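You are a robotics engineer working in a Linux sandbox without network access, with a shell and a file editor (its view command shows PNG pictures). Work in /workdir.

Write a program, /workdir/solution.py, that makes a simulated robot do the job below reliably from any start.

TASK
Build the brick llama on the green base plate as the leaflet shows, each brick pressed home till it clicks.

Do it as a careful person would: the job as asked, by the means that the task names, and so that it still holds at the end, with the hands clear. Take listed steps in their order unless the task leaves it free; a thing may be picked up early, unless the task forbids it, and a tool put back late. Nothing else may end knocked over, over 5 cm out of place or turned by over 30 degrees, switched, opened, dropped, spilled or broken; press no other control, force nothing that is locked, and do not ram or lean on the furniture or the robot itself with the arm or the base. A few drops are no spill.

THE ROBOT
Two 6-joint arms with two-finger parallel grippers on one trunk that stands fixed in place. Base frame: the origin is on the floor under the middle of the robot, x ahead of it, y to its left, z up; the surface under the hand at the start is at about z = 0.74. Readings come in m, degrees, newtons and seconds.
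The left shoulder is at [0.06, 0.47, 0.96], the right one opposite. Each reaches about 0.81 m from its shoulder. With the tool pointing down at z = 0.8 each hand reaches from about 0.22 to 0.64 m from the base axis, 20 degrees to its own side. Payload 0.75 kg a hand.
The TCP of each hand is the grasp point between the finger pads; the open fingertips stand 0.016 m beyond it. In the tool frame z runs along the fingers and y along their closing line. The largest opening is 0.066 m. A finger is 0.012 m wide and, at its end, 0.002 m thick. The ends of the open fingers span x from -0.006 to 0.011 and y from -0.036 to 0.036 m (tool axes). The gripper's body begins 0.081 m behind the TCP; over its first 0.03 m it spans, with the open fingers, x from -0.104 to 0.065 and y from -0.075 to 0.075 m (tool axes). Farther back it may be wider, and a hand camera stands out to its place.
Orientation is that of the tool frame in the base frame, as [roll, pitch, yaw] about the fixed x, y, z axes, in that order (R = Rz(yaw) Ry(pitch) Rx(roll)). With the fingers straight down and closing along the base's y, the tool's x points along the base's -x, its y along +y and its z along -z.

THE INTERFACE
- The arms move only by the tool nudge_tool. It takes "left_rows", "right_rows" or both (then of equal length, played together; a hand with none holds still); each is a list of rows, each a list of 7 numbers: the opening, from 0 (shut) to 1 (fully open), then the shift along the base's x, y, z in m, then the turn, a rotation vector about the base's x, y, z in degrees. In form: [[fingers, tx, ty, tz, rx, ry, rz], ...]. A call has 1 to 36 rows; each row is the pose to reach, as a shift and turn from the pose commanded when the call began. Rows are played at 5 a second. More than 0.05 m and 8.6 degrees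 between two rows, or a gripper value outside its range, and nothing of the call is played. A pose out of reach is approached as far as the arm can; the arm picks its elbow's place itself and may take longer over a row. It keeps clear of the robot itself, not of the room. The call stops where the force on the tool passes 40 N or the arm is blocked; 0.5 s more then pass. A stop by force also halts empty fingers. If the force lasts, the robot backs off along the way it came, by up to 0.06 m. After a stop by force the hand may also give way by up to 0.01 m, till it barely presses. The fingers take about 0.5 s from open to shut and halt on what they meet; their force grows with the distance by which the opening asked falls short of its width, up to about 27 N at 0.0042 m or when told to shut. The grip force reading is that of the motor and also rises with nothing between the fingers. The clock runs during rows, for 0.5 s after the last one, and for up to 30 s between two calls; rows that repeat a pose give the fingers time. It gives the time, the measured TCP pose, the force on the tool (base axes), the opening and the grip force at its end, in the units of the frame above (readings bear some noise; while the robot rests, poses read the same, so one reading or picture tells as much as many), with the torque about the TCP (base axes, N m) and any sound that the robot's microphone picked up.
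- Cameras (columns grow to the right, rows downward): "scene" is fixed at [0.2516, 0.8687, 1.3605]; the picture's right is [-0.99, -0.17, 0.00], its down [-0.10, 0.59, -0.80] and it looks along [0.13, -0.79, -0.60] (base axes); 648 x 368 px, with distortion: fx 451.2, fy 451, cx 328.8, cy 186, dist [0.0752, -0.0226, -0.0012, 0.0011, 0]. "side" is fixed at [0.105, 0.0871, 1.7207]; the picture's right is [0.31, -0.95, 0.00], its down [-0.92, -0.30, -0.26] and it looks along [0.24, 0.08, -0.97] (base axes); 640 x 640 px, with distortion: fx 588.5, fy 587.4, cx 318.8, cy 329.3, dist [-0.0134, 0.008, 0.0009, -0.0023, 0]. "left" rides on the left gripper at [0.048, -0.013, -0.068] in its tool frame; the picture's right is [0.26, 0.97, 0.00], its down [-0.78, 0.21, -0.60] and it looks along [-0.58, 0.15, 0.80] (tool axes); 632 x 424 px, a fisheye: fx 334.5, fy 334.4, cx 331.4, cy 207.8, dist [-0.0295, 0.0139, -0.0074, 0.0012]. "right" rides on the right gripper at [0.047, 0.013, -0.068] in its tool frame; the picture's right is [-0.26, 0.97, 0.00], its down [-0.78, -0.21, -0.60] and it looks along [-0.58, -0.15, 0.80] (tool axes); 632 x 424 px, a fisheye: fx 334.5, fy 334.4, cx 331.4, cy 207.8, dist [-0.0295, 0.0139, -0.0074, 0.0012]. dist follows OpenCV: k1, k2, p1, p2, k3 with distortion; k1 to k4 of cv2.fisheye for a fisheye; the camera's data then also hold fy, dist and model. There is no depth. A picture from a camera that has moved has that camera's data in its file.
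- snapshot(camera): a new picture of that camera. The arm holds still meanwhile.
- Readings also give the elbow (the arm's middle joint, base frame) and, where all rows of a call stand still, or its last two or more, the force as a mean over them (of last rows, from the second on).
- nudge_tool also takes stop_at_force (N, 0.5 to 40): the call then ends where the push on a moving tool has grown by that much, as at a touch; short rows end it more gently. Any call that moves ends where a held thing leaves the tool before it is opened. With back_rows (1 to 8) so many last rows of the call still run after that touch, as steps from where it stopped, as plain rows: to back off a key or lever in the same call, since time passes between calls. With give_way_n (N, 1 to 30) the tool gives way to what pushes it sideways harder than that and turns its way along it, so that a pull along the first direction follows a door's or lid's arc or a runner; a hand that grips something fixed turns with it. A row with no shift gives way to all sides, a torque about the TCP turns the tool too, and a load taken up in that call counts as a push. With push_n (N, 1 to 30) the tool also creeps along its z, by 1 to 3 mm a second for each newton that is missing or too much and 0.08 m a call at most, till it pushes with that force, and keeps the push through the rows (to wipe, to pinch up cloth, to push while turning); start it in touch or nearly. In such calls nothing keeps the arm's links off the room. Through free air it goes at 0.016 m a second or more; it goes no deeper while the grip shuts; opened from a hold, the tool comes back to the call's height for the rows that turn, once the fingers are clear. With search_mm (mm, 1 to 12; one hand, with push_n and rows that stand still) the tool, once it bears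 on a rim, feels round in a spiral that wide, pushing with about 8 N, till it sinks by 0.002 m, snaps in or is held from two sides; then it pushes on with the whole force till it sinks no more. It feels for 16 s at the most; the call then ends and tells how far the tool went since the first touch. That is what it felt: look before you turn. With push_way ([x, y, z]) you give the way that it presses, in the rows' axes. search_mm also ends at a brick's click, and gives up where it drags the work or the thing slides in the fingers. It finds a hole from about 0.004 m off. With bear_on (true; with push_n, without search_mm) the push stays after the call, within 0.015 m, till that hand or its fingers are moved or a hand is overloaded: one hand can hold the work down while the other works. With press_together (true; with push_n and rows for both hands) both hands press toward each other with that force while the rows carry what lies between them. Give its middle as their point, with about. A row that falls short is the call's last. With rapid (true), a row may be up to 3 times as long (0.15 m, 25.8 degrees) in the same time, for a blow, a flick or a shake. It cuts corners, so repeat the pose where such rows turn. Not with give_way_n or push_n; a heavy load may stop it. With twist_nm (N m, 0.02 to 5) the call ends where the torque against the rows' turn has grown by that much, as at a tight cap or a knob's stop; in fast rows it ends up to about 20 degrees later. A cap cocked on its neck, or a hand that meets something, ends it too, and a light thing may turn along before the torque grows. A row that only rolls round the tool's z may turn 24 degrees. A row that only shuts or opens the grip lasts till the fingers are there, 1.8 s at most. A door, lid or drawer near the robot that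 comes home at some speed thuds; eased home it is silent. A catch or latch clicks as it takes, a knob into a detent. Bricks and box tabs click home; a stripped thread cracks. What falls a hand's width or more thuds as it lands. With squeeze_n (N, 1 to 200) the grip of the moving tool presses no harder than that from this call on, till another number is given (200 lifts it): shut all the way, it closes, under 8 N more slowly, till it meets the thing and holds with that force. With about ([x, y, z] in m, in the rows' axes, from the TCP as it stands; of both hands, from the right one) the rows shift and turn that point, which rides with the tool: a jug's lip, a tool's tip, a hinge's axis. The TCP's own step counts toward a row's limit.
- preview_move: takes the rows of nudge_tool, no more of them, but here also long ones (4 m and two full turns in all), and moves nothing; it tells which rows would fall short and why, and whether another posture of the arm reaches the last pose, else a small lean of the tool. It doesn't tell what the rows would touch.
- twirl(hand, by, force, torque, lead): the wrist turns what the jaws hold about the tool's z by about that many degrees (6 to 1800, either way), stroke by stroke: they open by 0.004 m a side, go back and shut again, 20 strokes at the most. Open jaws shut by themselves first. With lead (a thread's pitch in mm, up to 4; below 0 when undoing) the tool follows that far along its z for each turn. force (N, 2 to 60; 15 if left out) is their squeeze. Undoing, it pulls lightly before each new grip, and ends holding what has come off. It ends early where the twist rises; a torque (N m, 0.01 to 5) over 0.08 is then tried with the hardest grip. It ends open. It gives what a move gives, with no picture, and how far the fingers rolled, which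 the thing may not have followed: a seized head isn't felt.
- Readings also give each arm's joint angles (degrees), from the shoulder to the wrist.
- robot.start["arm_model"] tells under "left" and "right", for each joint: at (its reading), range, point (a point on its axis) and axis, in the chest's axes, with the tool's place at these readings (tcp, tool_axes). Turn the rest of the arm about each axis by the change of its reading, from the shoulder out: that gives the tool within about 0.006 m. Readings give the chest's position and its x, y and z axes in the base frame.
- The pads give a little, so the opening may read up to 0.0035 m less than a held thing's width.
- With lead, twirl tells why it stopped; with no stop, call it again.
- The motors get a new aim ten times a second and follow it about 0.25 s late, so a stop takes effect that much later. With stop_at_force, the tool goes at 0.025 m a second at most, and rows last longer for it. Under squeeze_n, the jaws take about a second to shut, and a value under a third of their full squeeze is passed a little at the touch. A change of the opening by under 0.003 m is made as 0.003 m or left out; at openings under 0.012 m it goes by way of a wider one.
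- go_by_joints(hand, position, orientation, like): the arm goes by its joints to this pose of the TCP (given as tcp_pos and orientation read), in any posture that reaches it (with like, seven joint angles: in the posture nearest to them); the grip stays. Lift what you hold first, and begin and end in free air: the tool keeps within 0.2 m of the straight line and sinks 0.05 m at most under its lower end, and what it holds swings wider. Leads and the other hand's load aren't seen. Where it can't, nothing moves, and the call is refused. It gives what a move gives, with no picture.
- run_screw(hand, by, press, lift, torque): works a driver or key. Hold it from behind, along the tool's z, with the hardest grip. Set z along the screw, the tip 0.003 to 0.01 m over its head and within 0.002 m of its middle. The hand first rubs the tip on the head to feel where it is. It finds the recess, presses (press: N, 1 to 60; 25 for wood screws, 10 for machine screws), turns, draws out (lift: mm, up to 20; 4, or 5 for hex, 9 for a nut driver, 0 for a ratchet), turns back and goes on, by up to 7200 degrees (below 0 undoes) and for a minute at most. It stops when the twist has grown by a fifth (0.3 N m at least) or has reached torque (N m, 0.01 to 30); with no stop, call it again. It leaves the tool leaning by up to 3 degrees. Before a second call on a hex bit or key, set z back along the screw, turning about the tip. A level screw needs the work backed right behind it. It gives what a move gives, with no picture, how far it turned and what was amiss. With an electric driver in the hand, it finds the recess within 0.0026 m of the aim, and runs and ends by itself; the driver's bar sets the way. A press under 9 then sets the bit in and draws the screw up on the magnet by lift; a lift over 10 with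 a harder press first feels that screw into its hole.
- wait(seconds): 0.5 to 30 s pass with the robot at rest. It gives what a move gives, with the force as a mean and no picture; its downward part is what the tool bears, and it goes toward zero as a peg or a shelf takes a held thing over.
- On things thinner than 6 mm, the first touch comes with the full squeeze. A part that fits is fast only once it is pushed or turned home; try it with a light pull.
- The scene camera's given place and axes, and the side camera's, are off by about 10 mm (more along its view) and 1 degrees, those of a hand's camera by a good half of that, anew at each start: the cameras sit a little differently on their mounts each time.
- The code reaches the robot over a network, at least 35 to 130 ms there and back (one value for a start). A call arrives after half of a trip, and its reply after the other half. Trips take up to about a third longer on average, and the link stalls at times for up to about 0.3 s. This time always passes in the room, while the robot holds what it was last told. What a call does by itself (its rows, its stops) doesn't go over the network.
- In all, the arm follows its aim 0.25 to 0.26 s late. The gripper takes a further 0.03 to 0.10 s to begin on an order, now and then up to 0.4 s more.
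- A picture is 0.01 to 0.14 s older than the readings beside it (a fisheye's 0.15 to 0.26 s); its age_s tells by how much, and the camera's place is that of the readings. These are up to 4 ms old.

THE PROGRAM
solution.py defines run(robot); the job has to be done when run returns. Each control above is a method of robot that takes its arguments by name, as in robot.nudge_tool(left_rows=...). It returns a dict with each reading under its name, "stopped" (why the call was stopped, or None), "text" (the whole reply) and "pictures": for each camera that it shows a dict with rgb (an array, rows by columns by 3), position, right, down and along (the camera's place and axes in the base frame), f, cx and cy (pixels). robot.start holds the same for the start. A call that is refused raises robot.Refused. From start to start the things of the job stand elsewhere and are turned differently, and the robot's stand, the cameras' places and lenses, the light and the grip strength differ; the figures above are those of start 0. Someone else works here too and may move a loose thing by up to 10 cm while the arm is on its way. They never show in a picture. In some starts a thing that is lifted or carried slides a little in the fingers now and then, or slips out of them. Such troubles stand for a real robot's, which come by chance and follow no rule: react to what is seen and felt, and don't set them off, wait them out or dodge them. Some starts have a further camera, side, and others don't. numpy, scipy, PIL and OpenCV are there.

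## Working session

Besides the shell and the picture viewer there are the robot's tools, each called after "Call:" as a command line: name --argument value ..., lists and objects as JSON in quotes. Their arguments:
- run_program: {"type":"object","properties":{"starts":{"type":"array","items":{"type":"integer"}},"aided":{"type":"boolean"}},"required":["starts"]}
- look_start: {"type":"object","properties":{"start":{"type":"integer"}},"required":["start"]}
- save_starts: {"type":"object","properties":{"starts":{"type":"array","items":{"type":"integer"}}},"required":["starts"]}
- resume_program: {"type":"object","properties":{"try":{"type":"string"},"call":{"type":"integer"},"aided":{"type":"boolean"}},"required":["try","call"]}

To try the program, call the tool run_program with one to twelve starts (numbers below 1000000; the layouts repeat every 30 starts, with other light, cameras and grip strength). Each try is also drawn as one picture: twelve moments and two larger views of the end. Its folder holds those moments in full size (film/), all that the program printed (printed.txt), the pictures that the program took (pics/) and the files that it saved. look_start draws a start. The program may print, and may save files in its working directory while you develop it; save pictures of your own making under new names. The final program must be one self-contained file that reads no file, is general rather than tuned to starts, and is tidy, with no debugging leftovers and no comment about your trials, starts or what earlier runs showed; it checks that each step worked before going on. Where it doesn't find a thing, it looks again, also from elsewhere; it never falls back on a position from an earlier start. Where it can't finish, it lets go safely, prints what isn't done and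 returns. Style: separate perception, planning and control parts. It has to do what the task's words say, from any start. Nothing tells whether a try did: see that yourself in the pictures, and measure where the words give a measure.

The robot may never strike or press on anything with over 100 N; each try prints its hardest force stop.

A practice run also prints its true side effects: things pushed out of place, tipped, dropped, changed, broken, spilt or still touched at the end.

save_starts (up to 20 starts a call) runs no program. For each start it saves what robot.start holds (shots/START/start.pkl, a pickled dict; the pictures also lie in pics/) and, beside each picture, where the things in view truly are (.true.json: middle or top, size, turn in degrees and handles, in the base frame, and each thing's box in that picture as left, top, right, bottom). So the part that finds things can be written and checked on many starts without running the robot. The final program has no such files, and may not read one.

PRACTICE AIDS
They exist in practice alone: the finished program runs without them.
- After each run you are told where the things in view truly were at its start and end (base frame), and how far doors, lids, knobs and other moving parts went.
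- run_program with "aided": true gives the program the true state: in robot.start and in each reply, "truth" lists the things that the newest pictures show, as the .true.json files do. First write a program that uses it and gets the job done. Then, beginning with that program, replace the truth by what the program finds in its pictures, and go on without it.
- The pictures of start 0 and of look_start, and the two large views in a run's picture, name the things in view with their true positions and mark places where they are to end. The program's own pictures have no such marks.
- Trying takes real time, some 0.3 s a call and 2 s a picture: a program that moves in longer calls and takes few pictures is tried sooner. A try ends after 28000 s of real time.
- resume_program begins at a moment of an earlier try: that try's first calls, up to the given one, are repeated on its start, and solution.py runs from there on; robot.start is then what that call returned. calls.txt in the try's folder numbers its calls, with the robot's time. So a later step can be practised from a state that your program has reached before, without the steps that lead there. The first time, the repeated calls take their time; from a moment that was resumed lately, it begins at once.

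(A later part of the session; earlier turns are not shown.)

View /workdir/v/side0.png

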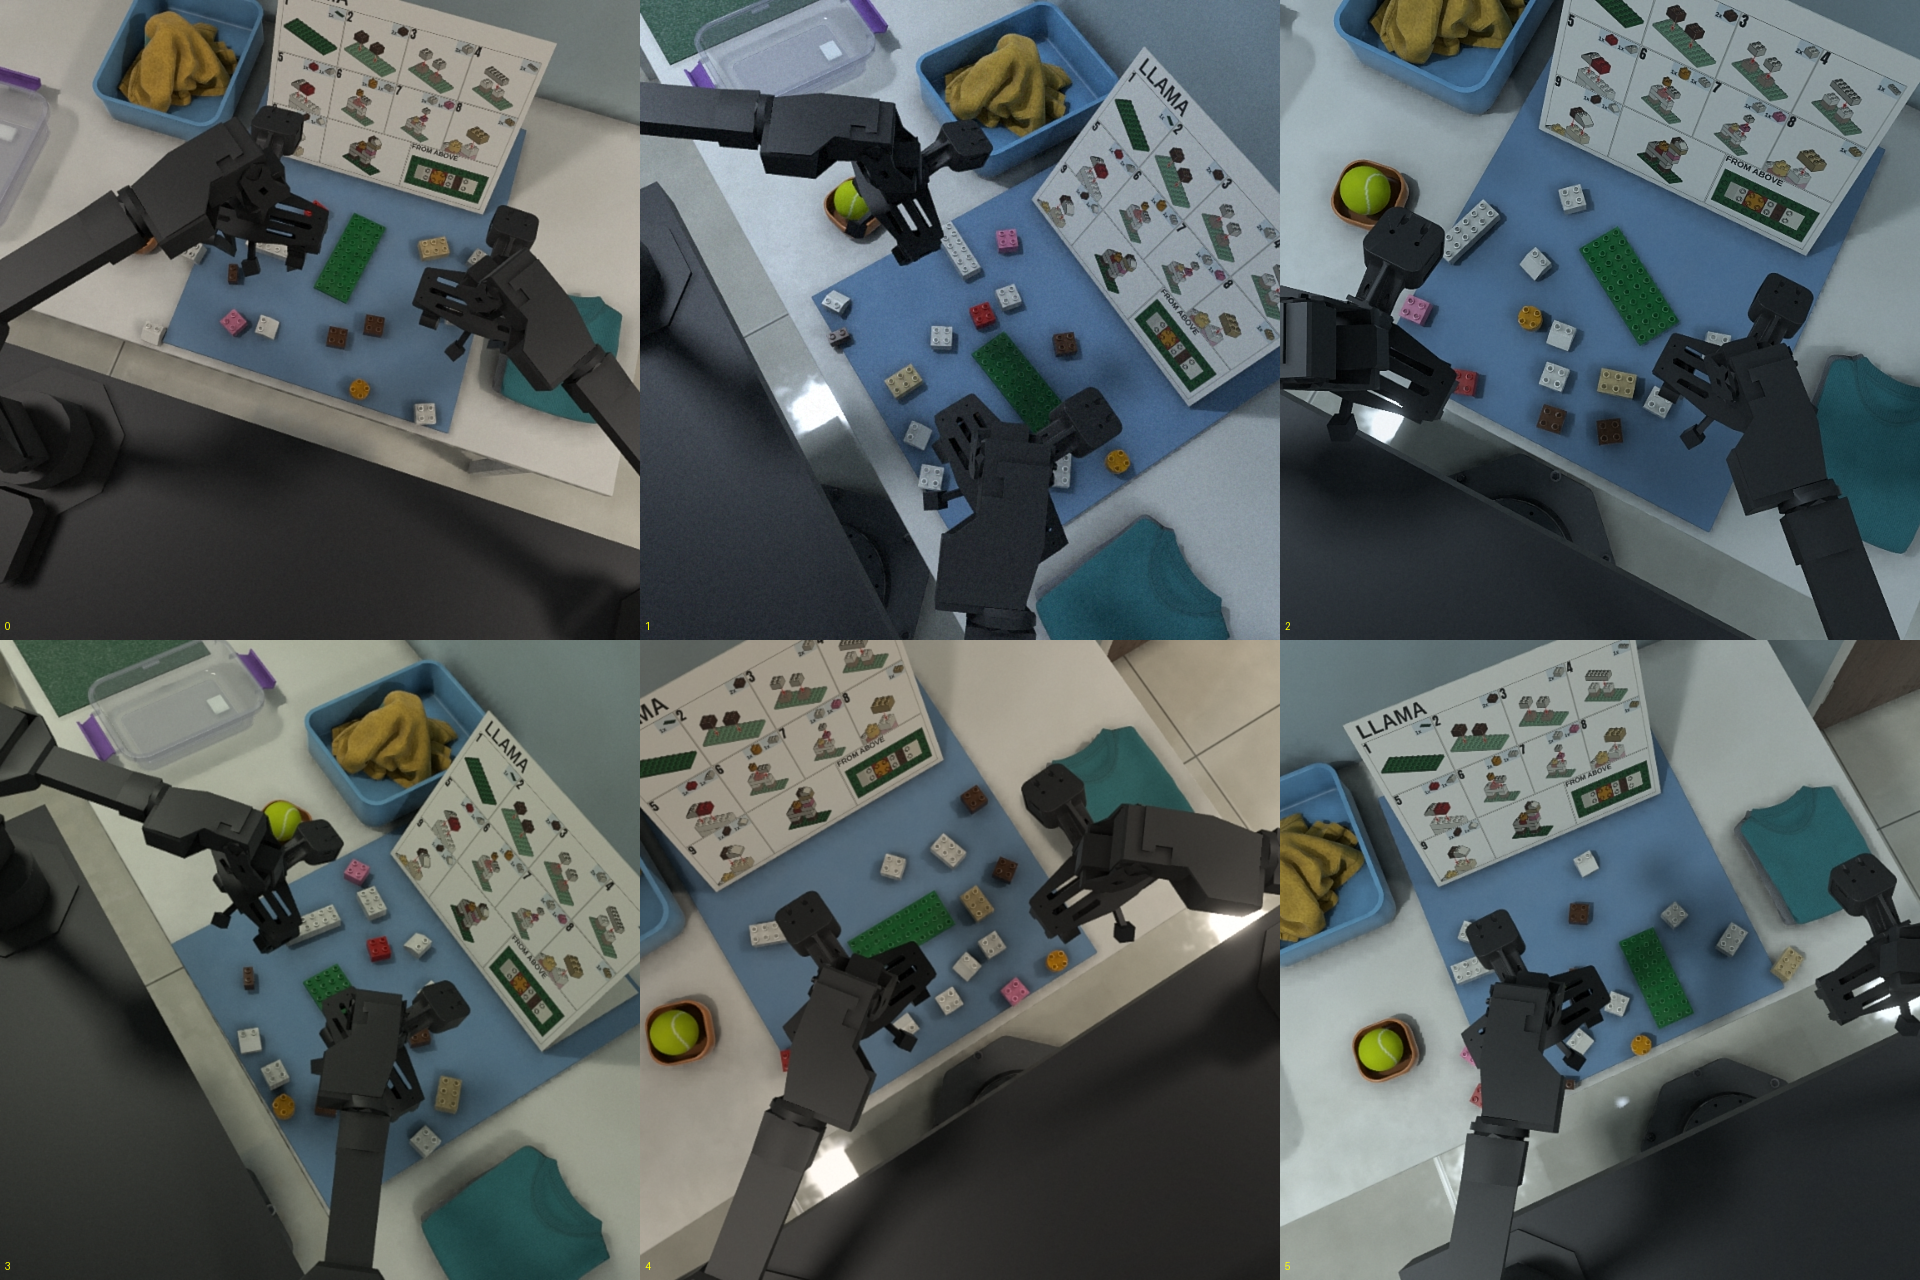

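View /workdir/v/side1.png

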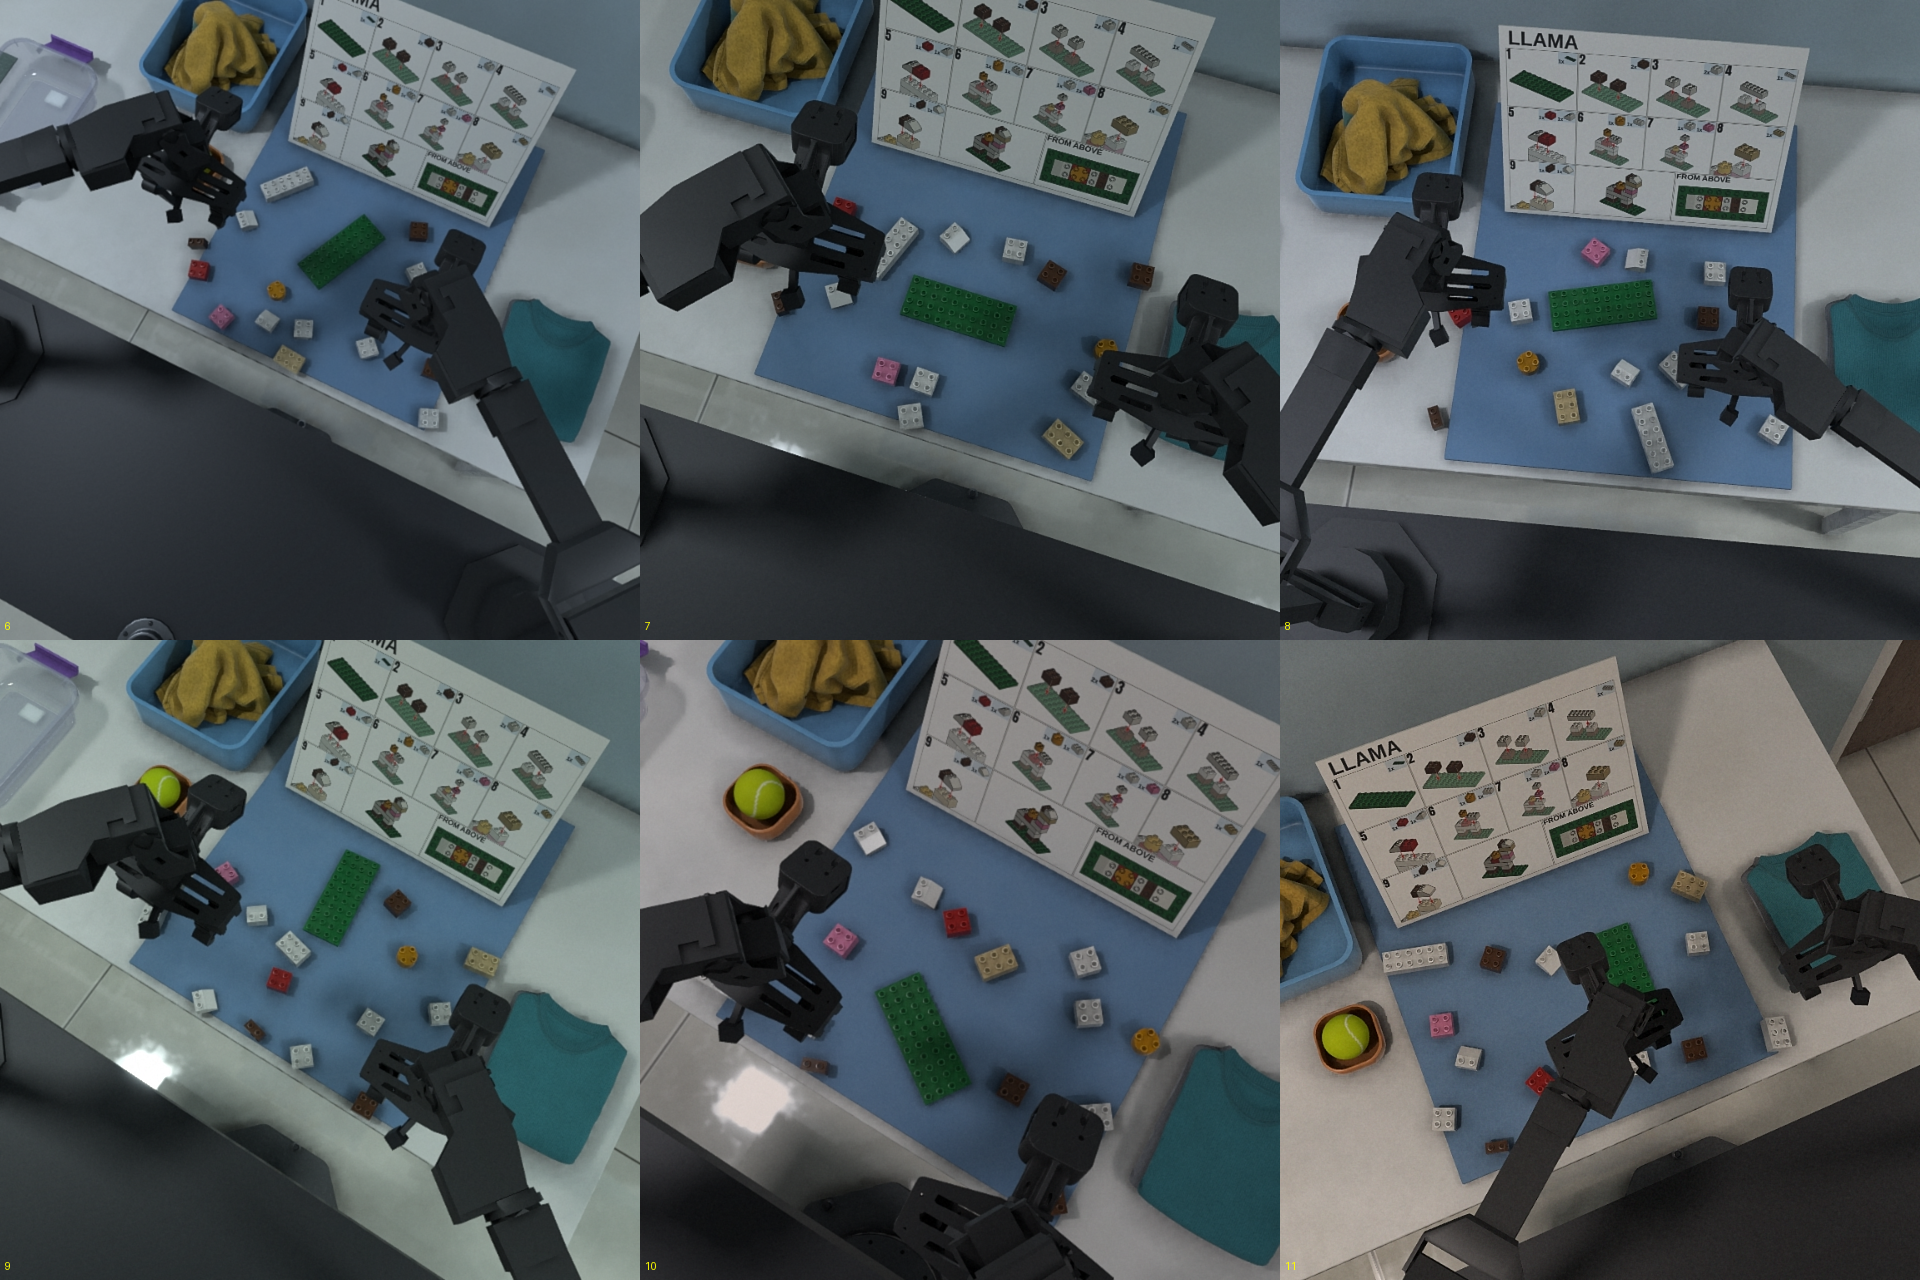

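View /workdir/v/side2.png

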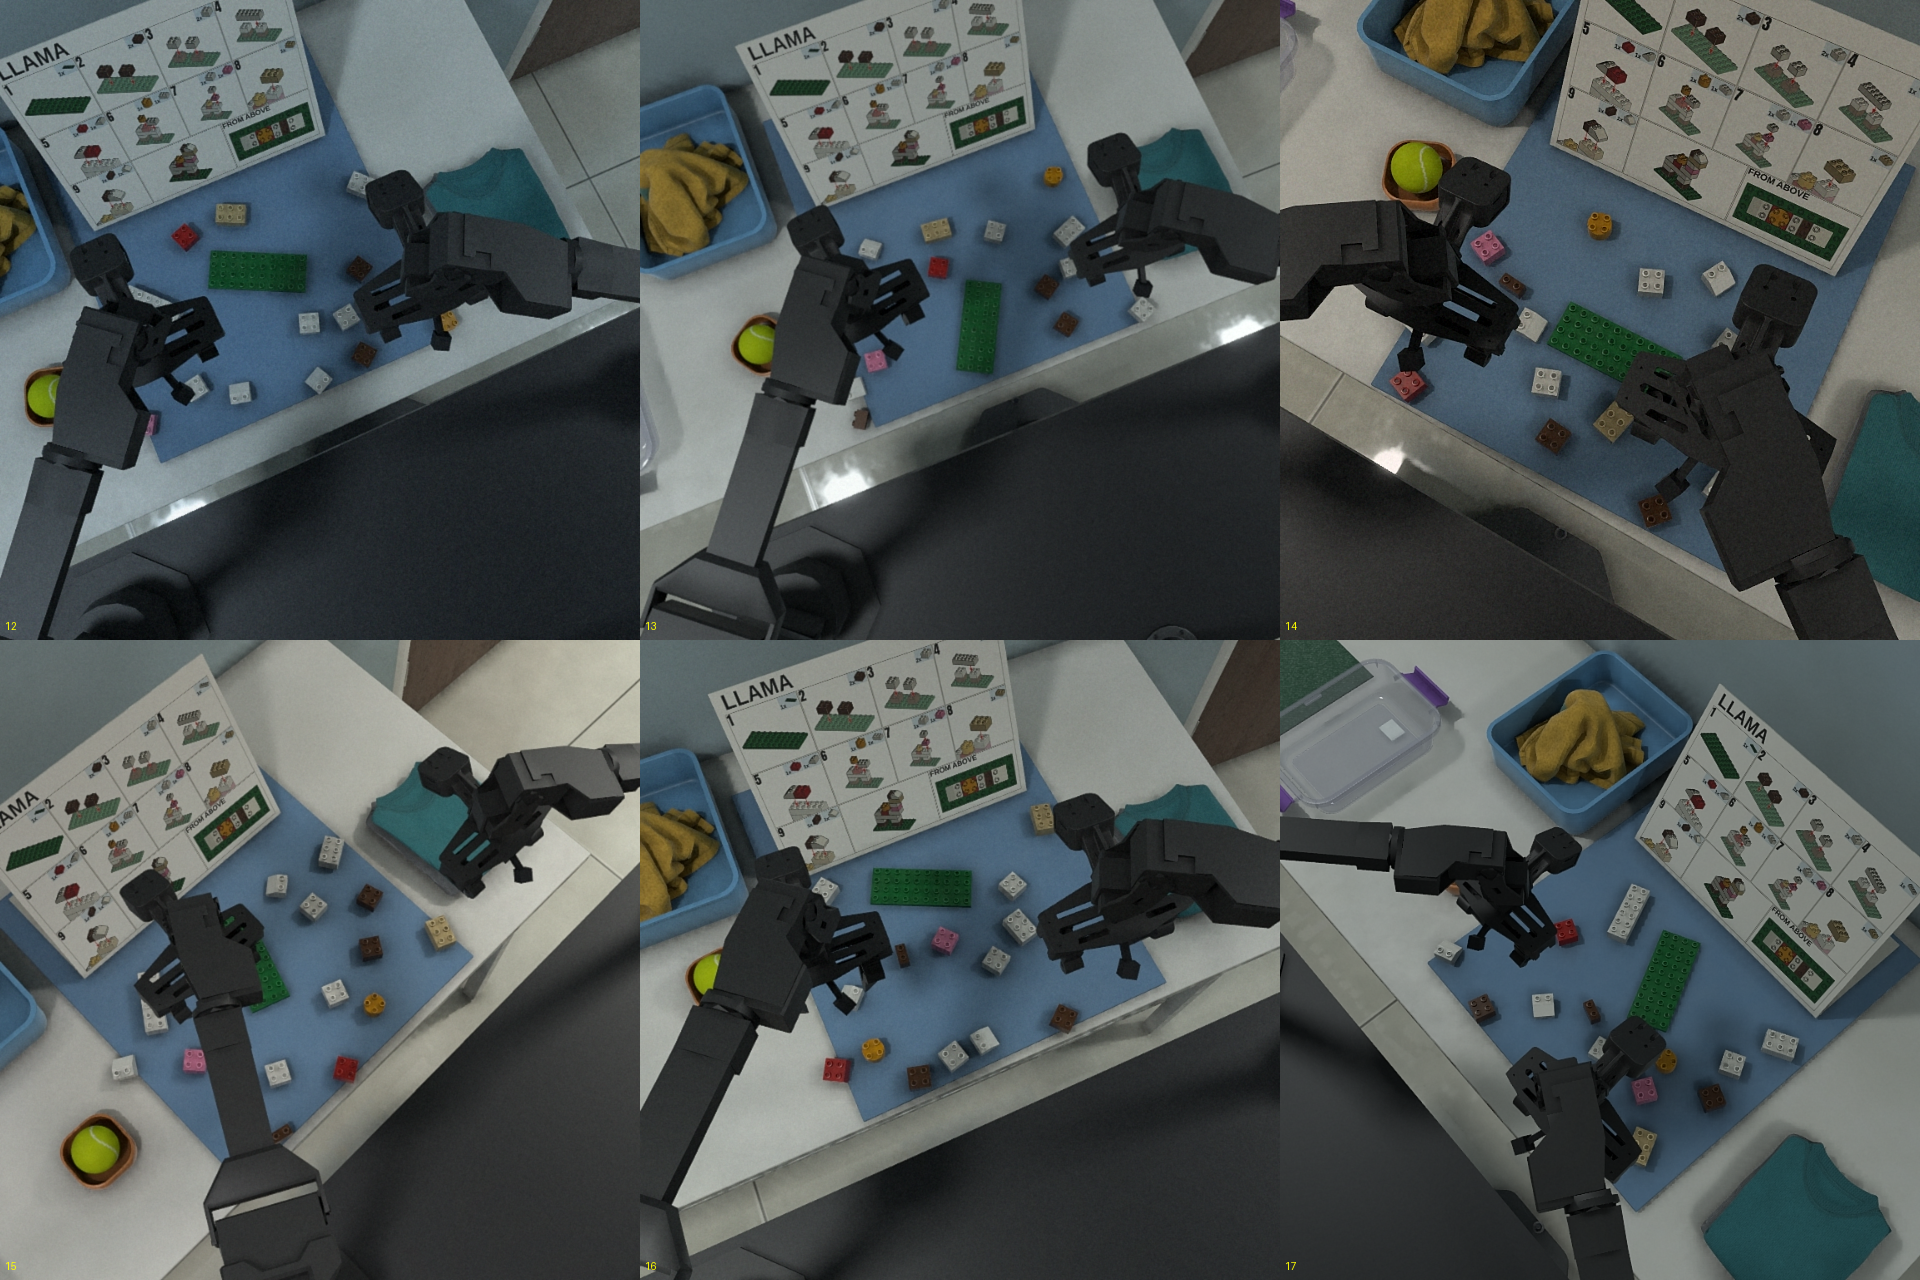

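```bash
cd /workdir; mkdir -p dev; cat > dev/truth.py <<'E'
import json,glob,pickle,numpy as np
def things(i):
    th={}
    for f in glob.glob(f'/workdir/shots/{i}/pics/*.true.json'):
        for t in json.load(open(f))['things']:
            th[(t['name'],tuple(t['centre']))]=t
    return list(th.values())
def start(i): return pickle.load(open(f'/workdir/shots/{i}/start.pkl','rb'))
E
python3 -c "
import sys; sys.path.insert(0,'dev')
from truth import *
import cv2
def poly(t):
    a=np.radians(t['yaw']);R=np.array([[np.cos(a),-np.sin(a)],[np.sin(a),np.cos(a)]]);s=np.array(t['size'][:2])/2
    u=np.linspace(-1,1,21);P=np.concatenate([np.c_[u,u*0+1],np.c_[u,u*0-1],np.c_[u*0+1,u],np.c_[u*0-1,u]])*s
    return P@R.T+t['centre'][:2]
M=np.zeros((700,1000,3),np.uint8)
for i in range(30):
    T=things(i);B=[t for t in T if 'brick' in t['name'] or 'plate' in t['name']]
    C=np.array([t['centre'] for t in B]);P=[poly(t) for t in B]
    g=sorted((round(1000*np.linalg.norm(P[a][:,None]-P[b][None],axis=2).min()),) for a in range(len(B)) for b in range(a))
    dl=np.linalg.norm(C[:,:2]-[.06,.47],axis=1);dr=np.linalg.norm(C[:,:2]-[.06,-.47],axis=1)
    s=start(i)
    print(i,'x',C[:,0].min(),C[:,0].max(),'y',C[:,1].min(),C[:,1].max(),'gaps',[x[0] for x in g[:4]],'maxreach',np.minimum(dl,dr).max().round(3),'offmat',(C[:,2]<0.753).sum()-1,[ (t['name'][:6],t['centre'],t['size'],t['yaw']) for t in T if 'board' in t['name']], s['pictures']['scene']['position'].round(2), s['pictures']['side']['position'].round(2))
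"; python3 -c "
from PIL import Image, ImageDraw
M=Image.new('RGB',(1896,848))
for k,i in enumerate([1,8,13,20,23,26]):
    im=Image.open(f'/workdir/shots/{i}/pics/000_{\"left\" if k%2 else \"right\"}.png').convert('RGB'); ImageDraw.Draw(im).text((5,5),str(i),fill='yellow')
    M.paste(im,((k%3)*632,(k//3)*424))
M.save('/workdir/v/a.png')"
```

```text
0 x 0.273 0.568 y -0.081 0.419 gaps [18, 26, 32, 39] maxreach 0.686 offmat 1 [] [0.25 0.87 1.36] [0.1  0.09 1.72]
1 x 0.3 0.612 y -0.116 0.316 gaps [17, 19, 21, 26] maxreach 0.664 offmat 0 [] [0.06 1.02 1.55] [ 0.29 -0.11  1.69]
2 x 0.284 0.587 y -0.155 0.269 gaps [15, 17, 21, 24] maxreach 0.646 offmat 1 [] [0.04 0.68 1.31] [ 0.27 -0.08  1.71]
3 x 0.271 0.588 y -0.166 0.274 gaps [14, 17, 23, 24] maxreach 0.668 offmat 0 [] [0.77 0.25 1.58] [ 0.12 -0.37  1.99]
4 x 0.283 0.579 y -0.197 0.257 gaps [16, 22, 27, 27] maxreach 0.661 offmat 0 [('blue p', [0.568, 0.018, 0.743], [0.5, 0.6, 0.006], -90.0)] [0.11 0.7  1.34] [0.26 0.04 1.74]
5 x 0.32 0.644 y -0.119 0.42 gaps [20, 20, 22, 23] maxreach 0.684 offmat 0 [] [0.02 1.04 1.58] [0.29 0.23 1.73]
6 x 0.275 0.595 y -0.244 0.268 gaps [17, 22, 27, 29] maxreach 0.655 offmat 0 [] [0.21 0.69 1.4 ] [ 0.14 -0.12  1.73]
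7 x 0.274 0.571 y -0.142 0.348 gaps [14, 21, 23, 29] maxreach 0.655 offmat 0 [] [-0.04  1.04  1.47] [0.19 0.01 1.71]
8 x 0.32 0.602 y -0.087 0.419 gaps [14, 27, 27, 27] maxreach 0.686 offmat 1 [('blue p', [0.565, 0.15, 0.743], [0.5, 0.6, 0.006], -90.0)] [0.18 0.74 1.38] [0.06 0.16 1.99]
9 x 0.32 0.624 y -0.126 0.366 gaps [15, 19, 33, 37] maxreach 0.711 offmat 0 [] [0.2  0.79 1.38] [ 0.22 -0.06  1.71]
10 x 0.327 0.622 y -0.138 0.36 gaps [14, 25, 31, 32] maxreach 0.716 offmat 0 [('blue p', [0.615, 0.1, 0.743], [0.5, 0.6, 0.006], -90.0)] [0.12 0.88 1.72] [ 0.31 -0.03  1.69]
11 x 0.302 0.62 y -0.136 0.36 gaps [19, 36, 36, 44] maxreach 0.696 offmat 0 [] [0.17 0.69 1.38] [0.17 0.21 2.02]
12 x 0.281 0.591 y -0.138 0.366 gaps [22, 28, 29, 32] maxreach 0.643 offmat 0 [] [0.23 0.78 1.43] [0.22 0.1  1.75]
13 x 0.283 0.563 y -0.199 0.318 gaps [16, 18, 18, 20] maxreach 0.636 offmat 1 [] [ 0.26 -0.64  1.35] [0.23 0.15 1.73]
14 x 0.276 0.586 y -0.187 0.258 gaps [13, 18, 20, 25] maxreach 0.665 offmat 0 [('blue p', [0.561, 0.012, 0.743], [0.5, 0.6, 0.006], -88.0)] [ 0.17 -0.9   1.53] [ 0.22 -0.1   1.69]
15 x 0.275 0.568 y -0.086 0.408 gaps [18, 32, 37, 39] maxreach 0.666 offmat 0 [] [-0.14 -0.31  1.33] [0.1  0.43 2.01]
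16 x 0.277 0.599 y -0.2 0.257 gaps [18, 20, 21, 22] maxreach 0.668 offmat 0 [] [ 0.39 -0.54  1.52] [0.1  0.17 1.69]
17 x 0.335 0.631 y -0.141 0.312 gaps [14, 21, 26, 27] maxreach 0.665 offmat 0 [] [ 0.19 -0.57  1.34] [ 0.15 -0.27  1.99]
18 x 0.31 0.582 y -0.193 0.238 gaps [14, 14, 19, 21] maxreach 0.69 offmat 0 [('blue p', [0.569, 0.001, 0.743], [0.5, 0.6, 0.006], -91.0)] [0.15 0.6  1.43] [0.56 0.11 1.7 ]
19 x 0.286 0.578 y -0.031 0.469 gaps [16, 18, 37, 38] maxreach 0.691 offmat 1 [] [0.05 0.71 1.45] [0.15 0.05 1.67]
20 x 0.327 0.614 y -0.137 0.316 gaps [24, 31, 32, 33] maxreach 0.645 offmat 0 [] [0.22 0.5  1.58] [ 0.54 -0.04  1.71]
21 x 0.284 0.589 y -0.224 0.261 gaps [25, 26, 26, 32] maxreach 0.675 offmat 0 [] [0.7  0.69 1.81] [ 0.1  -0.15  2.02]
22 x 0.274 0.594 y -0.135 0.263 gaps [14, 16, 19, 20] maxreach 0.684 offmat 0 [] [ 0.76 -0.22  1.56] [0.24 0.18 1.73]
23 x 0.291 0.599 y -0.229 0.24 gaps [16, 22, 24, 25] maxreach 0.668 offmat 0 [] [0.2  0.52 1.5 ] [0.66 0.07 1.67]
24 x 0.329 0.65 y -0.062 0.371 gaps [21, 25, 26, 30] maxreach 0.736 offmat 0 [] [ 0.75 -0.15  1.58] [0.28 0.2  1.72]
25 x 0.301 0.61 y -0.159 0.317 gaps [22, 23, 25, 35] maxreach 0.675 offmat 0 [] [ 0.21 -0.52  1.49] [0.2  0.22 1.73]
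26 x 0.287 0.583 y -0.189 0.322 gaps [15, 21, 24, 27] maxreach 0.663 offmat 0 [] [ 0.82 -0.09  1.59] [0.05 0.2  1.69]
27 x 0.34 0.653 y -0.196 0.308 gaps [18, 23, 27, 33] maxreach 0.713 offmat 0 [] [ 0.16 -0.92  1.56] [0.15 0.   1.73]
28 x 0.294 0.579 y -0.031 0.357 gaps [19, 24, 28, 31] maxreach 0.677 offmat 0 [] [-0.11  1.33  1.83] [0.23 0.13 1.72]
29 x 0.275 0.587 y -0.131 0.348 gaps [20, 22, 24, 34] maxreach 0.69 offmat 0 [] [-0.04 -0.26  1.54] [0.19 0.3  1.7 ]
```

View /workdir/v/a.png

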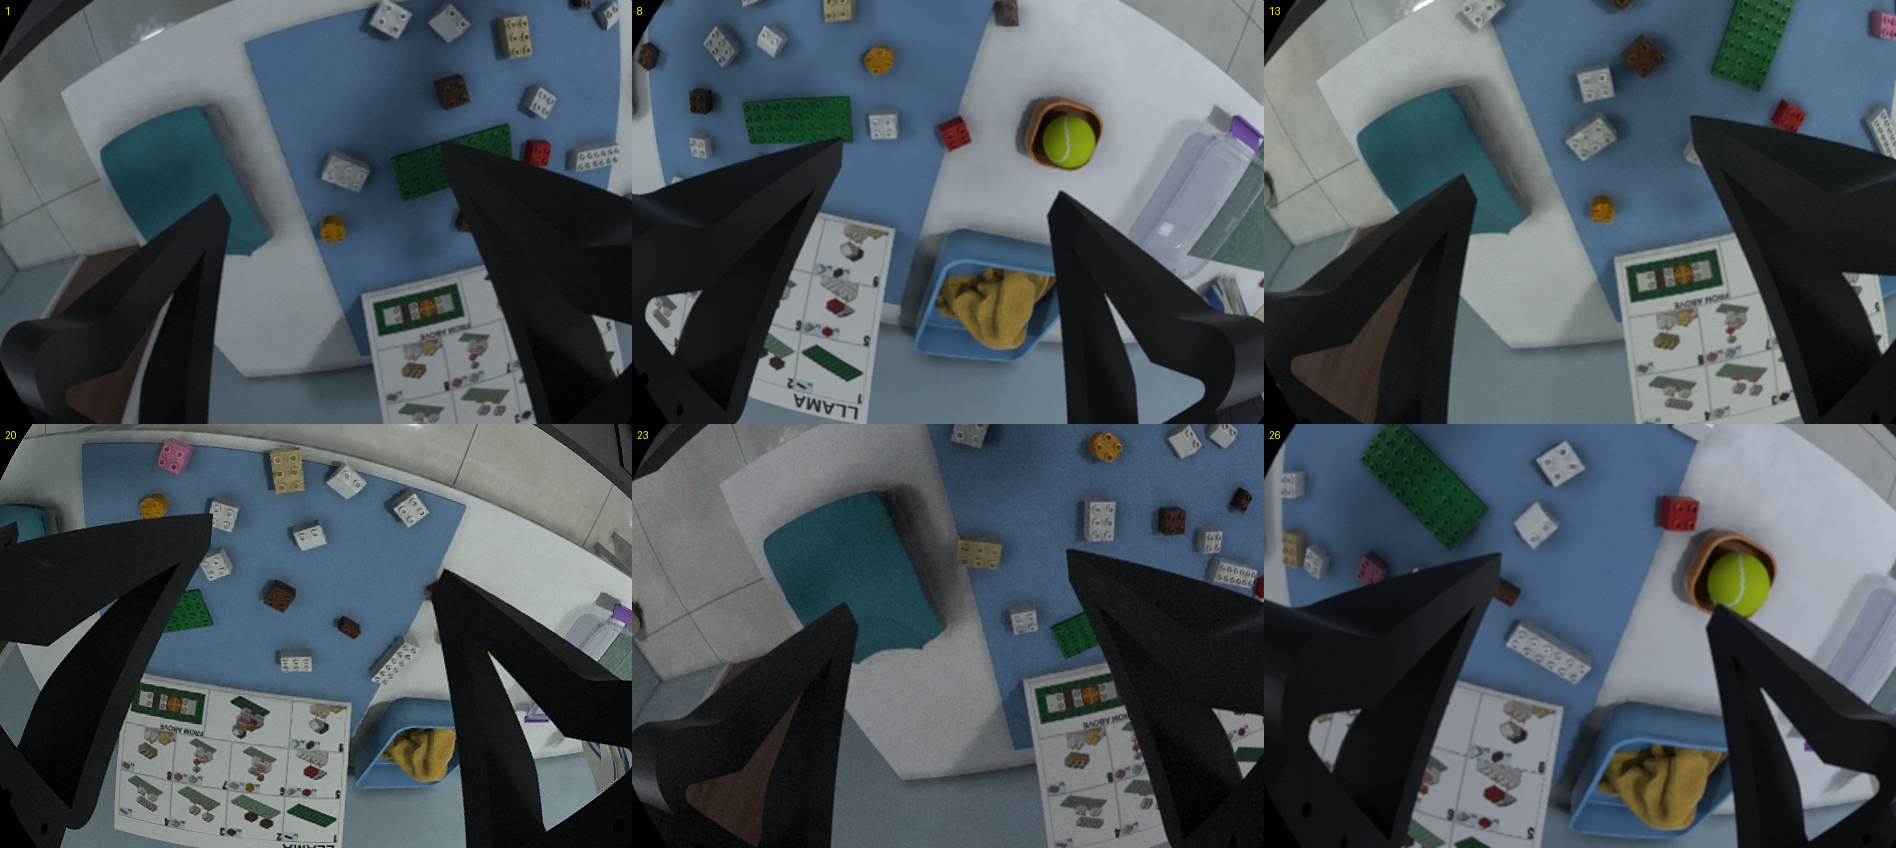

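```bash
cd /workdir; cat > solution.py <<'E'
import numpy as np, os, sys, time, pickle
from scipy.spatial.transform import Rotation as Rot
def Rm(o): return Rot.from_euler('xyz',o,degrees=True).as_matrix()
class Arm:
    def __init__(s,robot,side):
        s.r=robot;s.side=side;s.read(robot.start);s.cp=s.p.copy();s.cR=s.R.copy();s.g=1.0
    def read(s,rep):
        s.rep=rep;s.p=np.array(rep[s.side+'_tcp_pos']);s.R=Rm(rep[s.side+'_orientation'])
    def go(s,p,R,g=None,step=0.03,ang=7,hold=0,**kw):
        if g is not None: s.g=g
        d=np.array(p)-s.cp;rv=Rot.from_matrix(R@s.cR.T).as_rotvec(degrees=True)
        n=max(1,int(np.ceil(max(np.linalg.norm(d)/step,np.linalg.norm(rv)/ang))))
        rows=[[s.g,*(d*k/n),*(rv*k/n)] for k in range(1,n+1)]
        rows+= [rows[-1]]*hold
        t=time.time()
        rep=s.r.nudge_tool(**{s.side+'_rows':rows},**kw);s.read(rep);s.cp=np.array(p,float);s.cR=R
        print(s.side,'cmd',np.round(p,4),'err mm',np.round((s.p-s.cp)*1e3,1),'deg',Rot.from_matrix(s.R@R.T).as_rotvec(degrees=True).round(1),'F',rep[s.side+'_ft_force'],rep['stopped'],rep['clock'],list(rep['pictures']),round(time.time()-t,2))
        return rep
def run(robot):
    print(os.getcwd(),os.listdir('.'),sys.path,os.cpu_count(),[a for a in dir(robot) if a[0]!='_'])
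    L=Arm(robot,'left');R=Arm(robot,'right')
    D=Rm([180,0,180])
    rep=R.go([0.3,-0.3,1.05],D);print(rep['text'])
    T=Rot.from_euler('y',-10,degrees=True).as_matrix()@D
    for p,O in [([0.55,0.22,0.97],T),([0.55,0.12,0.97],T),([0.55,0.05,0.97],T),([0.62,0.22,1.07],T),([0.62,0.12,1.07],T),([0.62,0.05,1.07],T)]:
        L.go(p,O)
        t=time.time();rep=robot.snapshot(camera='left');print(time.time()-t)
    print(rep['text'],rep.keys())
    print(robot.preview_move(left_rows=[[1,0.2,-0.2,-0.2,0,0,0]])['text'])
    L.go([0.45,0.143,0.95],D);robot.snapshot(camera='left')
    L.go([0.50,0.143,0.85],D);robot.snapshot(camera='left')
    for ax in range(3):
        for d in [1,1,1,1,1,1,-1,-1,-1,-1,-1,-1,-1,-1,4,-4,4,-2]:
            p=L.cp.copy();p[ax]+=d*1e-3;L.go(p,D)
    robot.snapshot(camera='left')
    L.go([0.36,0.121,0.80],D);robot.snapshot(camera='left')
    L.go([0.341,0.238,0.80],D);robot.snapshot(camera='left')
    L.go([0.341,0.238,0.95],D)
E
```

```text
(no output)
```

Call:
run_program --starts '[0]' --aided true

```text
start 0: the program ran to its end; ended at 60 s after 78 calls; force stops 1, the hardest at 40 N; side effects: none; picture: runs/003_start0/film.png
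truly, at the start (base frame, m): green base plate middle [0.509, 0.143, 0.751], turned 171.0 degrees; brown two-by-two brick middle [0.399, 0.068, 0.758], turned -172.0 degrees; brown two-by-two brick middle [0.36, 0.121, 0.758], turned 7.0 degrees; white two-by-two brick middle [0.282, -0.053, 0.758], turned 20.0 degrees; white two-by-two brick middle [0.461, -0.059, 0.758], turned -169.0 degrees; white two-by-six brick middle [0.484, 0.274, 0.758], turned 88.0 degrees; white two-by-two sloped brick middle [0.341, 0.238, 0.758], turned -89.0 degrees; red two-by-two brick middle [0.568, 0.225, 0.758], turned -22.0 degrees; white two-by-three brick middle [0.566, -0.081, 0.758], turned 69.0 degrees; yellow round brick middle [0.287, 0.06, 0.758], turned -114.0 degrees; pink two-by-two brick middle [0.331, 0.294, 0.758], turned 152.0 degrees; white two-by-two brick middle [0.431, 0.406, 0.756], turned 171.0 degrees; beige two-by-three brick middle [0.567, 0.008, 0.758], turned 119.0 degrees; white two-by-two sloped brick middle [0.273, 0.419, 0.752], turned 176.0 degrees; brown one-by-two brick middle [0.413, 0.325, 0.758], turned -163.0 degrees; folded teal t-shirt middle [0.455, -0.24, 0.771], turned -89.0 degrees
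truly, at the end (base frame, m): green base plate middle [0.508, 0.144, 0.751], turned 171.0 degrees; brown two-by-two brick middle [0.398, 0.068, 0.758], turned -172.0 degrees; brown two-by-two brick middle [0.359, 0.121, 0.758], turned 7.0 degrees; white two-by-two brick middle [0.281, -0.052, 0.758], turned 20.0 degrees; white two-by-two brick middle [0.46, -0.058, 0.758], turned -169.0 degrees; white two-by-six brick middle [0.483, 0.274, 0.758], turned 88.0 degrees; white two-by-two sloped brick middle [0.325, 0.24, 0.758], turned -89.0 degrees; red two-by-two brick middle [0.567, 0.226, 0.758], turned -23.0 degrees; white two-by-three brick middle [0.565, -0.08, 0.758], turned 69.0 degrees; yellow round brick middle [0.286, 0.06, 0.758], turned -114.0 degrees; pink two-by-two brick middle [0.313, 0.306, 0.758], turned 167.0 degrees; white two-by-two brick middle [0.43, 0.408, 0.756], turned 170.0 degrees; beige two-by-three brick middle [0.566, 0.009, 0.758], turned 119.0 degrees; white two-by-two sloped brick middle [0.273, 0.419, 0.752], turned 176.0 degrees; brown one-by-two brick middle [0.403, 0.33, 0.758], turned -176.0 degrees; tennis ball middle [0.442, 0.523, 0.778], turned 102.0 degrees
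.4  0.   0. ] F [-0.8, 0.8, -1.2] None 42.0 [] 0.54
left cmd [0.5   0.143 0.852] err mm [-49.5 143.5 -65.1] deg [-0.4  0.1  0. ] F [-1.4, 0.7, -2.3] None 42.8 [] 0.54
left cmd [0.5   0.143 0.853] err mm [-50.  143.5 -66.5] deg [-0.3  0.2 -0.1] F [-1.2, 0.7, -1.5] None 43.6 [] 0.59
left cmd [0.5   0.143 0.854] err mm [-50.1 143.5 -67.4] deg [-0.3  0.3 -0.1] F [-1.5, 1.0, -1.6] None 44.3 [] 0.39
left cmd [0.5   0.143 0.855] err mm [-51.  143.9 -67.9] deg [-0.2  0.5 -0.1] F [-1.8, 1.2, -1.6] None 45.1 [] 0.75
left cmd [0.5   0.143 0.856] err mm [-51.4 144.1 -68.7] deg [-0.1  0.6 -0.1] F [-0.7, -0.3, -1.6] None 45.9 [] 0.52
left cmd [0.5   0.143 0.855] err mm [-51.2 144.  -67.5] deg [-0.1  0.6 -0.1] F [-1.4, 0.8, -2.3] None 46.6 [] 0.39
left cmd [0.5   0.143 0.854] err mm [-51.  143.9 -66.4] deg [-0.1  0.6 -0.1] F [-0.9, 1.0, -1.1] None 47.4 [] 0.5
left cmd [0.5   0.143 0.853] err mm [-50.9 143.7 -65.3] deg [-0.1  0.6 -0.1] F [0.0, -0.1, -0.5] None 48.1 [] 0.54
left cmd [0.5   0.143 0.852] err mm [-50.  143.1 -64.3] deg [-0.2  0.4 -0.1] F [-0.5, -0.2, -0.9] None 48.9 [] 0.48
left cmd [0.5   0.143 0.851] err mm [-49.8 143.  -63.3] deg [-0.3  0.3 -0.1] F [0.9, 0.1, -0.8] None 49.7 [] 0.52
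left cmd [0.5   0.143 0.85 ] err mm [-49.7 143.  -62.2] deg [-0.3  0.3 -0.1] F [-1.3, 0.6, 0.7] None 50.4 [] 0.79
left cmd [0.5   0.143 0.849] err mm [-48.7 142.4 -61.3] deg [-0.4  0.   0. ] F [-0.2, 0.1, -0.5] None 51.4 [] 0.59
left cmd [0.5   0.143 0.848] err mm [-48.2 142.1 -60.3] deg [-0.5 -0.2 -0. ] F [-1.0, -0.1, 0.6] None 52.1 [] 0.52
left cmd [0.5   0.143 0.852] err mm [-48.3 142.2 -64.3] deg [-0.5 -0.2 -0. ] F [1.5, -1.1, -1.0] None 52.9 [] 0.53
left cmd [0.5   0.143 0.848] err mm [-48.4 142.2 -60.3] deg [-0.5 -0.1 -0. ] F [-1.0, 0.4, 0.2] None 53.6 [] 0.52
left cmd [0.5   0.143 0.852] err mm [-48.5 142.2 -64.3] deg [-0.5 -0.1 -0. ] F [1.5, 0.3, -1.1] None 54.4 [] 0.51
left cmd [0.5   0.143 0.85 ] err mm [-48.5 142.2 -62.3] deg [-0.5 -0.1 -0. ] F [-0.5, 0.3, 0.5] None 55.2 [] 0.5
left cmd [0.36  0.121 0.8  ] err mm [ -6.8 143.  -34.8] deg [-2.1 -4.2 -1.8] F [-2.5, 2.4, 0.0] stopped in row 6 (left hand): the force on the tool passed its limit at 40 N (the readings are from after the stop); the commanded pose is now the measured one 57.3 [] 2.56
left cmd [0.341 0.238 0.8  ] err mm [ -5.  139.7 -37.4] deg [-2.2 -3.5 -2. ] F [4.2, -2.0, -3.3] None 58.7 [] 2.25
left cmd [0.341 0.238 0.95 ] err mm [ -7.1 141.6 -42.6] deg [-2.1 -3.1 -1.8] F [0.8, 0.0, -4.2] None 60.3 [] 0.75
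```

```bash
cd /workdir; ls runs/003_start0 runs/003_start0/pics; head -c 6000 runs/003_start0/printed.txt; head -12 runs/003_start0/calls.txt
```

```text
runs/003_start0:
calls.txt
film
film.png
pics
printed.txt
solution.py

runs/003_start0/pics:
000_left.json
000_left.png
000_right.json
000_right.png
000_scene.json
000_scene.png
000_side.json
000_side.png
003_left.json
003_left.png
006_left.json
006_left.png
008_left.json
008_left.png
010_left.json
010_left.png
012_left.json
012_left.png
014_left.json
014_left.png
018_left.json
018_left.png
020_left.json
020_left.png
083_left.json
083_left.png
085_left.json
085_left.png
087_left.json
087_left.png
right cmd [ 0.3  -0.3   1.05] err mm [2.7 3.8 5.1] deg [ 0.3  0.4 -0.2] F [3.2, 3.9, 1.6] None 2.4 [] 1.91
clock: 2.4
left_tcp_pos: [0.3522, 0.2256, 1.0687]
left_orientation: [179.8, -0.4, -180.0]
left_ft_force: [-1.1, 0.2, -0.5]
left_wrist_torque: [0.01, -0.03, 0.0]
left_finger_gap: 0.0659
left_grasp_force: 0.0
left_joint angles: [39.9, 4.5, 0.0, 82.9, 0.1, 93.1, 39.8]
left_elbow: [0.1241, 0.417, 1.254]
right_tcp_pos: [0.3027, -0.2962, 1.0551]
right_orientation: [179.7, -0.4, 179.8]
right_ft_force: [3.2, 3.9, 1.6]
right_wrist_torque: [0.06, -0.13, 0.01]
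right_finger_gap: 0.0659
right_grasp_force: 0.1
right_joint angles: [35.3, -11.3, 0.0, 103.4, 0.5, 88.1, 35.4]
right_elbow: [0.06, -0.4699, 1.266]
right joints allow a turn about the tool's z of: [140.0, -210.0]
chest position: [-0.0, 0.0001, 0.9598]
chest axes: [[1.0, 0.0, 0.0], [0.0, 1.0, 0.0], [0.0, 0.0, 1.0]]
left cmd [0.55 0.22 0.97] err mm [-5.6  0.6 -1. ] deg [ 0.   0.5 -0.1] F [-7.2, 4.7, -0.9] None 4.5 [] 1.49
1.4032535552978516
left cmd [0.55 0.12 0.97] err mm [-2.2  2.7 -1. ] deg [-0.3 -0.2 -0.4] F [-3.3, 2.2, -0.1] None 6.0 [] 0.91
1.337270975112915
left cmd [0.55 0.05 0.97] err mm [-2.4 72.  -2.4] deg [-0.2 -0.1 -0.3] F [-3.0, 2.1, 0.0] None 6.8 [] 0.44
0.8432042598724365
left cmd [0.62 0.22 1.07] err mm [-41.9 -25.7 -89.5] deg [ 1.1  2.1 -0.1] F [1.0, -0.3, -3.0] None 8.2 [] 1.12
0.9004628658294678
left cmd [0.62 0.12 1.07] err mm [-42.1  74.1 -83.3] deg [ 0.8  1.6 -0.1] F [-0.3, 0.4, -2.6] None 9.0 [] 0.63
0.883453369140625
left cmd [0.62 0.05 1.07] err mm [-42.8 141.9 -82.9] deg [ 0.7  1.5 -0.3] F [-0.4, 0.5, -2.9] None 9.9 [] 0.64
0.826225757598877
taken dict_keys(['stopped', 'text', 'taken', 'truth', 'pictures'])
left hand would fall short: row 1 (row 1: the arm is stretched; short by 0.342 m and 0.0 degrees; no clear posture reaches the last pose from here)
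left cmd [0.45  0.143 0.95 ] err mm [-45.2 140.5 -69.1] deg [ 0.2  0.6 -0. ] F [5.6, -3.6, -0.5] None 12.2 [] 1.48
left cmd [0.5   0.143 0.85 ] err mm [-53.  141.5 -57.8] deg [-0.4 -0.2 -0. ] F [-5.6, 2.1, 1.3] None 13.7 [] 0.66
left cmd [0.501 0.143 0.85 ] err mm [-51.5 141.4 -58.8] deg [-0.5 -0.4 -0. ] F [-5.0, 2.3, 2.0] None 14.5 [] 0.34
left cmd [0.502 0.143 0.85 ] err mm [-49.7 141.  -59.3] deg [-0.6 -0.5 -0. ] F [-5.4, 1.8, 2.1] None 15.2 [] 0.34
left cmd [0.503 0.143 0.85 ] err mm [-49.5 140.7 -58.6] deg [-0.6 -0.6 -0. ] F [-5.0, 1.7, 1.7] None 16.0 [] 0.39
left cmd [0.504 0.143 0.85 ] err mm [-49.4 141.1 -58.4] deg [-0.6 -0.6 -0. ] F [-5.0, 2.9, 0.5] None 16.8 [] 0.47
left cmd [0.505 0.143 0.85 ] err mm [-49.5 141.4 -59. ] deg [-0.6 -0.6 -0. ] F [-5.9, 2.0, 1.5] None 17.5 [] 0.54
left cmd [0.506 0.143 0.85 ] err mm [-49.6 141.8 -59. ] deg [-0.6 -0.6 -0.1] F [-5.7, 2.2, 1.0] None 18.3 [] 0.82
left cmd [0.505 0.143 0.85 ] err mm [-48.4 141.8 -59. ] deg [-0.6 -0.6 -0. ] F [-6.2, 3.0, 1.3] None 19.1 [] 0.54
left cmd [0.504 0.143 0.85 ] err mm [-47.3 141.8 -59. ] deg [-0.6 -0.6 -0. ] F [-0.3, -0.5, 0.7] None 19.8 [] 0.49
left cmd [0.503 0.143 0.85 ] err mm [-46.4 141.8 -59.1] deg [-0.6 -0.6 -0. ] F [1.1, -0.6, 0.7] None 20.6 [] 0.53
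left cmd [0.502 0.143 0.85 ] err mm [-45.6 141.8 -59.2] deg [-0.6 -0.6 -0. ] F [2.1, -0.4, 0.6] None 21.3 [] 0.53
left cmd [0.501 0.143 0.85 ] err mm [-46.1 142.1 -60.3] deg [-0.5 -0.4 -0.1] F [3.7, -0.9, 1.1] None 22.1 [] 0.54
left cmd [0.5   0.143 0.85 ] err mm [-46.4 142.5 -61.6] deg [-0.5 -0.3 -0.1] F [3.0, -0.5, 1.1] None 22.9 [] 0.53
left cmd [0.499 0.143 0.85 ] err mm [-46.8 143.2 -62.5] deg [-0.4 -0.1 -0.1] F [2.6, -1.2, 1.2] None 23.6 [] 0.8
left cmd [0.498 0.143 0.85 ] err mm [-47.2 143.3 -63.7] deg [-0.4  0.  -0.1] F [3.2, -1.2, 0.5] None 24.4 [] 0.55
left cmd [0.502 0.143 0.85 ] err mm [-50.1 142.7 -62.6] deg [-0.4 -0.1 -0.1] F [-3.8, 1.3, 0.3] None 25.1 [] 0.55
left cmd [0.498 0.143 0.85 ] err mm [-45.9 142.6 -62.5] deg [-0.4 -0.1 -0.1] F [3.2, -1.7, 0.2] None 25.9 [] 0.53
left cmd [0.502 0.143 0.85 ] err mm [-49.9 142.6 -62.5] deg [-0.4 -0.1 -0.1] F [-2.6, 1.1, 0.3] None 26.6 [] 0.52
left cmd [0.5   0.143 0.85 ] err mm [-47.8 142.6 -62.5] deg [-0.4 -0.1 -0.1] F [1.6, -0.2, 0.5] None 27.4 [] 0.53
left cmd [0.5   0.144 0.85 ] err mm [-47.9 141.6 -62.5] deg [-0.4 -0.1 -0.1] F [2.6, -1.0, 0.4] None 28.2 [] 0.51
left cmd [0.5   0.145 0.85 ] err mm [-47.8 141.1 -62.6] deg [-0.4 -0.1 -0. ] F [1.6, -1.8, -0.3] None 28.9 [] 0.79
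left cmd [0.5   0.146 0.85 ] err mm [-48.5 140.5 -63. ] deg [-0.4 -0.1 -0. ] F [4.4, -2.8, 0.3] None 29.7 [] 0.45
left cmd [0.5   0.147 0.85 ] err mm [-48.7 141.  -63.3] deg [-0.4  0.  -0.1] F [4.4, -1.7, -1.0] None 30.4 [] 0.35
left cmd [0.5   0.148 0.85 ] err mm [-48.7 140.5 -63.5] deg [-0.4  0.  -0.1] F [3.8, -2.7, 0.4] None 31.2 [] 0.38
left cmd [0.5   0.149 0.85 ] err mm [-48.8 141.  -64.6] deg [-0.3  0.1 -0.1] F [3.5, -1.4, -0.9] None 32.0 [] 0.39
left cmd [0.5   0.148 0.85 ] err mm [-48.8 142.3 -64.7] deg [-0.3  0.1 -0.1] F [0.5, 0.2, -0.1] None 32.7 [] 0.4
left cmd [0.5   0.147 0.85 ] err mm [-48.7 143.2 -64.6] deg [-0.3  0.1 -0.1] F [-1.7, 0.8, -1.6] None 33.5 [] 0.46
left cmd [0.5   0.146 0.85 ] err mm [-48.9 143.6 -64.5] deg [-0.3  0.1 -0.1] F [-1.0, 1.0, -1.0] None 34.4 [] 0.74
left cmd [0.5   0.145 0.85 ] err mm [-49.2 144.  -64.3] deg [-0.3  0.1 -0.1] F [-2.7, 0.7, -0.3] None 35.2 [] 0.37
left cmd [0.5   0.144 0.85 ] err mm [-49.  144.1 -63.9] deg [-0.4  0.1 -0.1] F [-3.8, 1.0, 0.4] None 36.0 [] 0.53
left cmd [0.5   0.143 0.85 ] err mm [-49.2 144.4 -63.8] deg [-0.4  0.  -0.1] F [-1.9, 0.5, 0.1] None 36.7 [] 0.52
le1 2.4 s nudge_tool
2 4.5 s nudge_tool
3 4.6 s snapshot
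4 6.0 s nudge_tool
5 6.0 s snapshot
6 6.8 s nudge_tool
7 6.8 s snapshot
8 8.2 s nudge_tool
9 8.3 s snapshot
10 9.0 s nudge_tool
11 9.1 s snapshot
12 9.9 s nudge_tool
```

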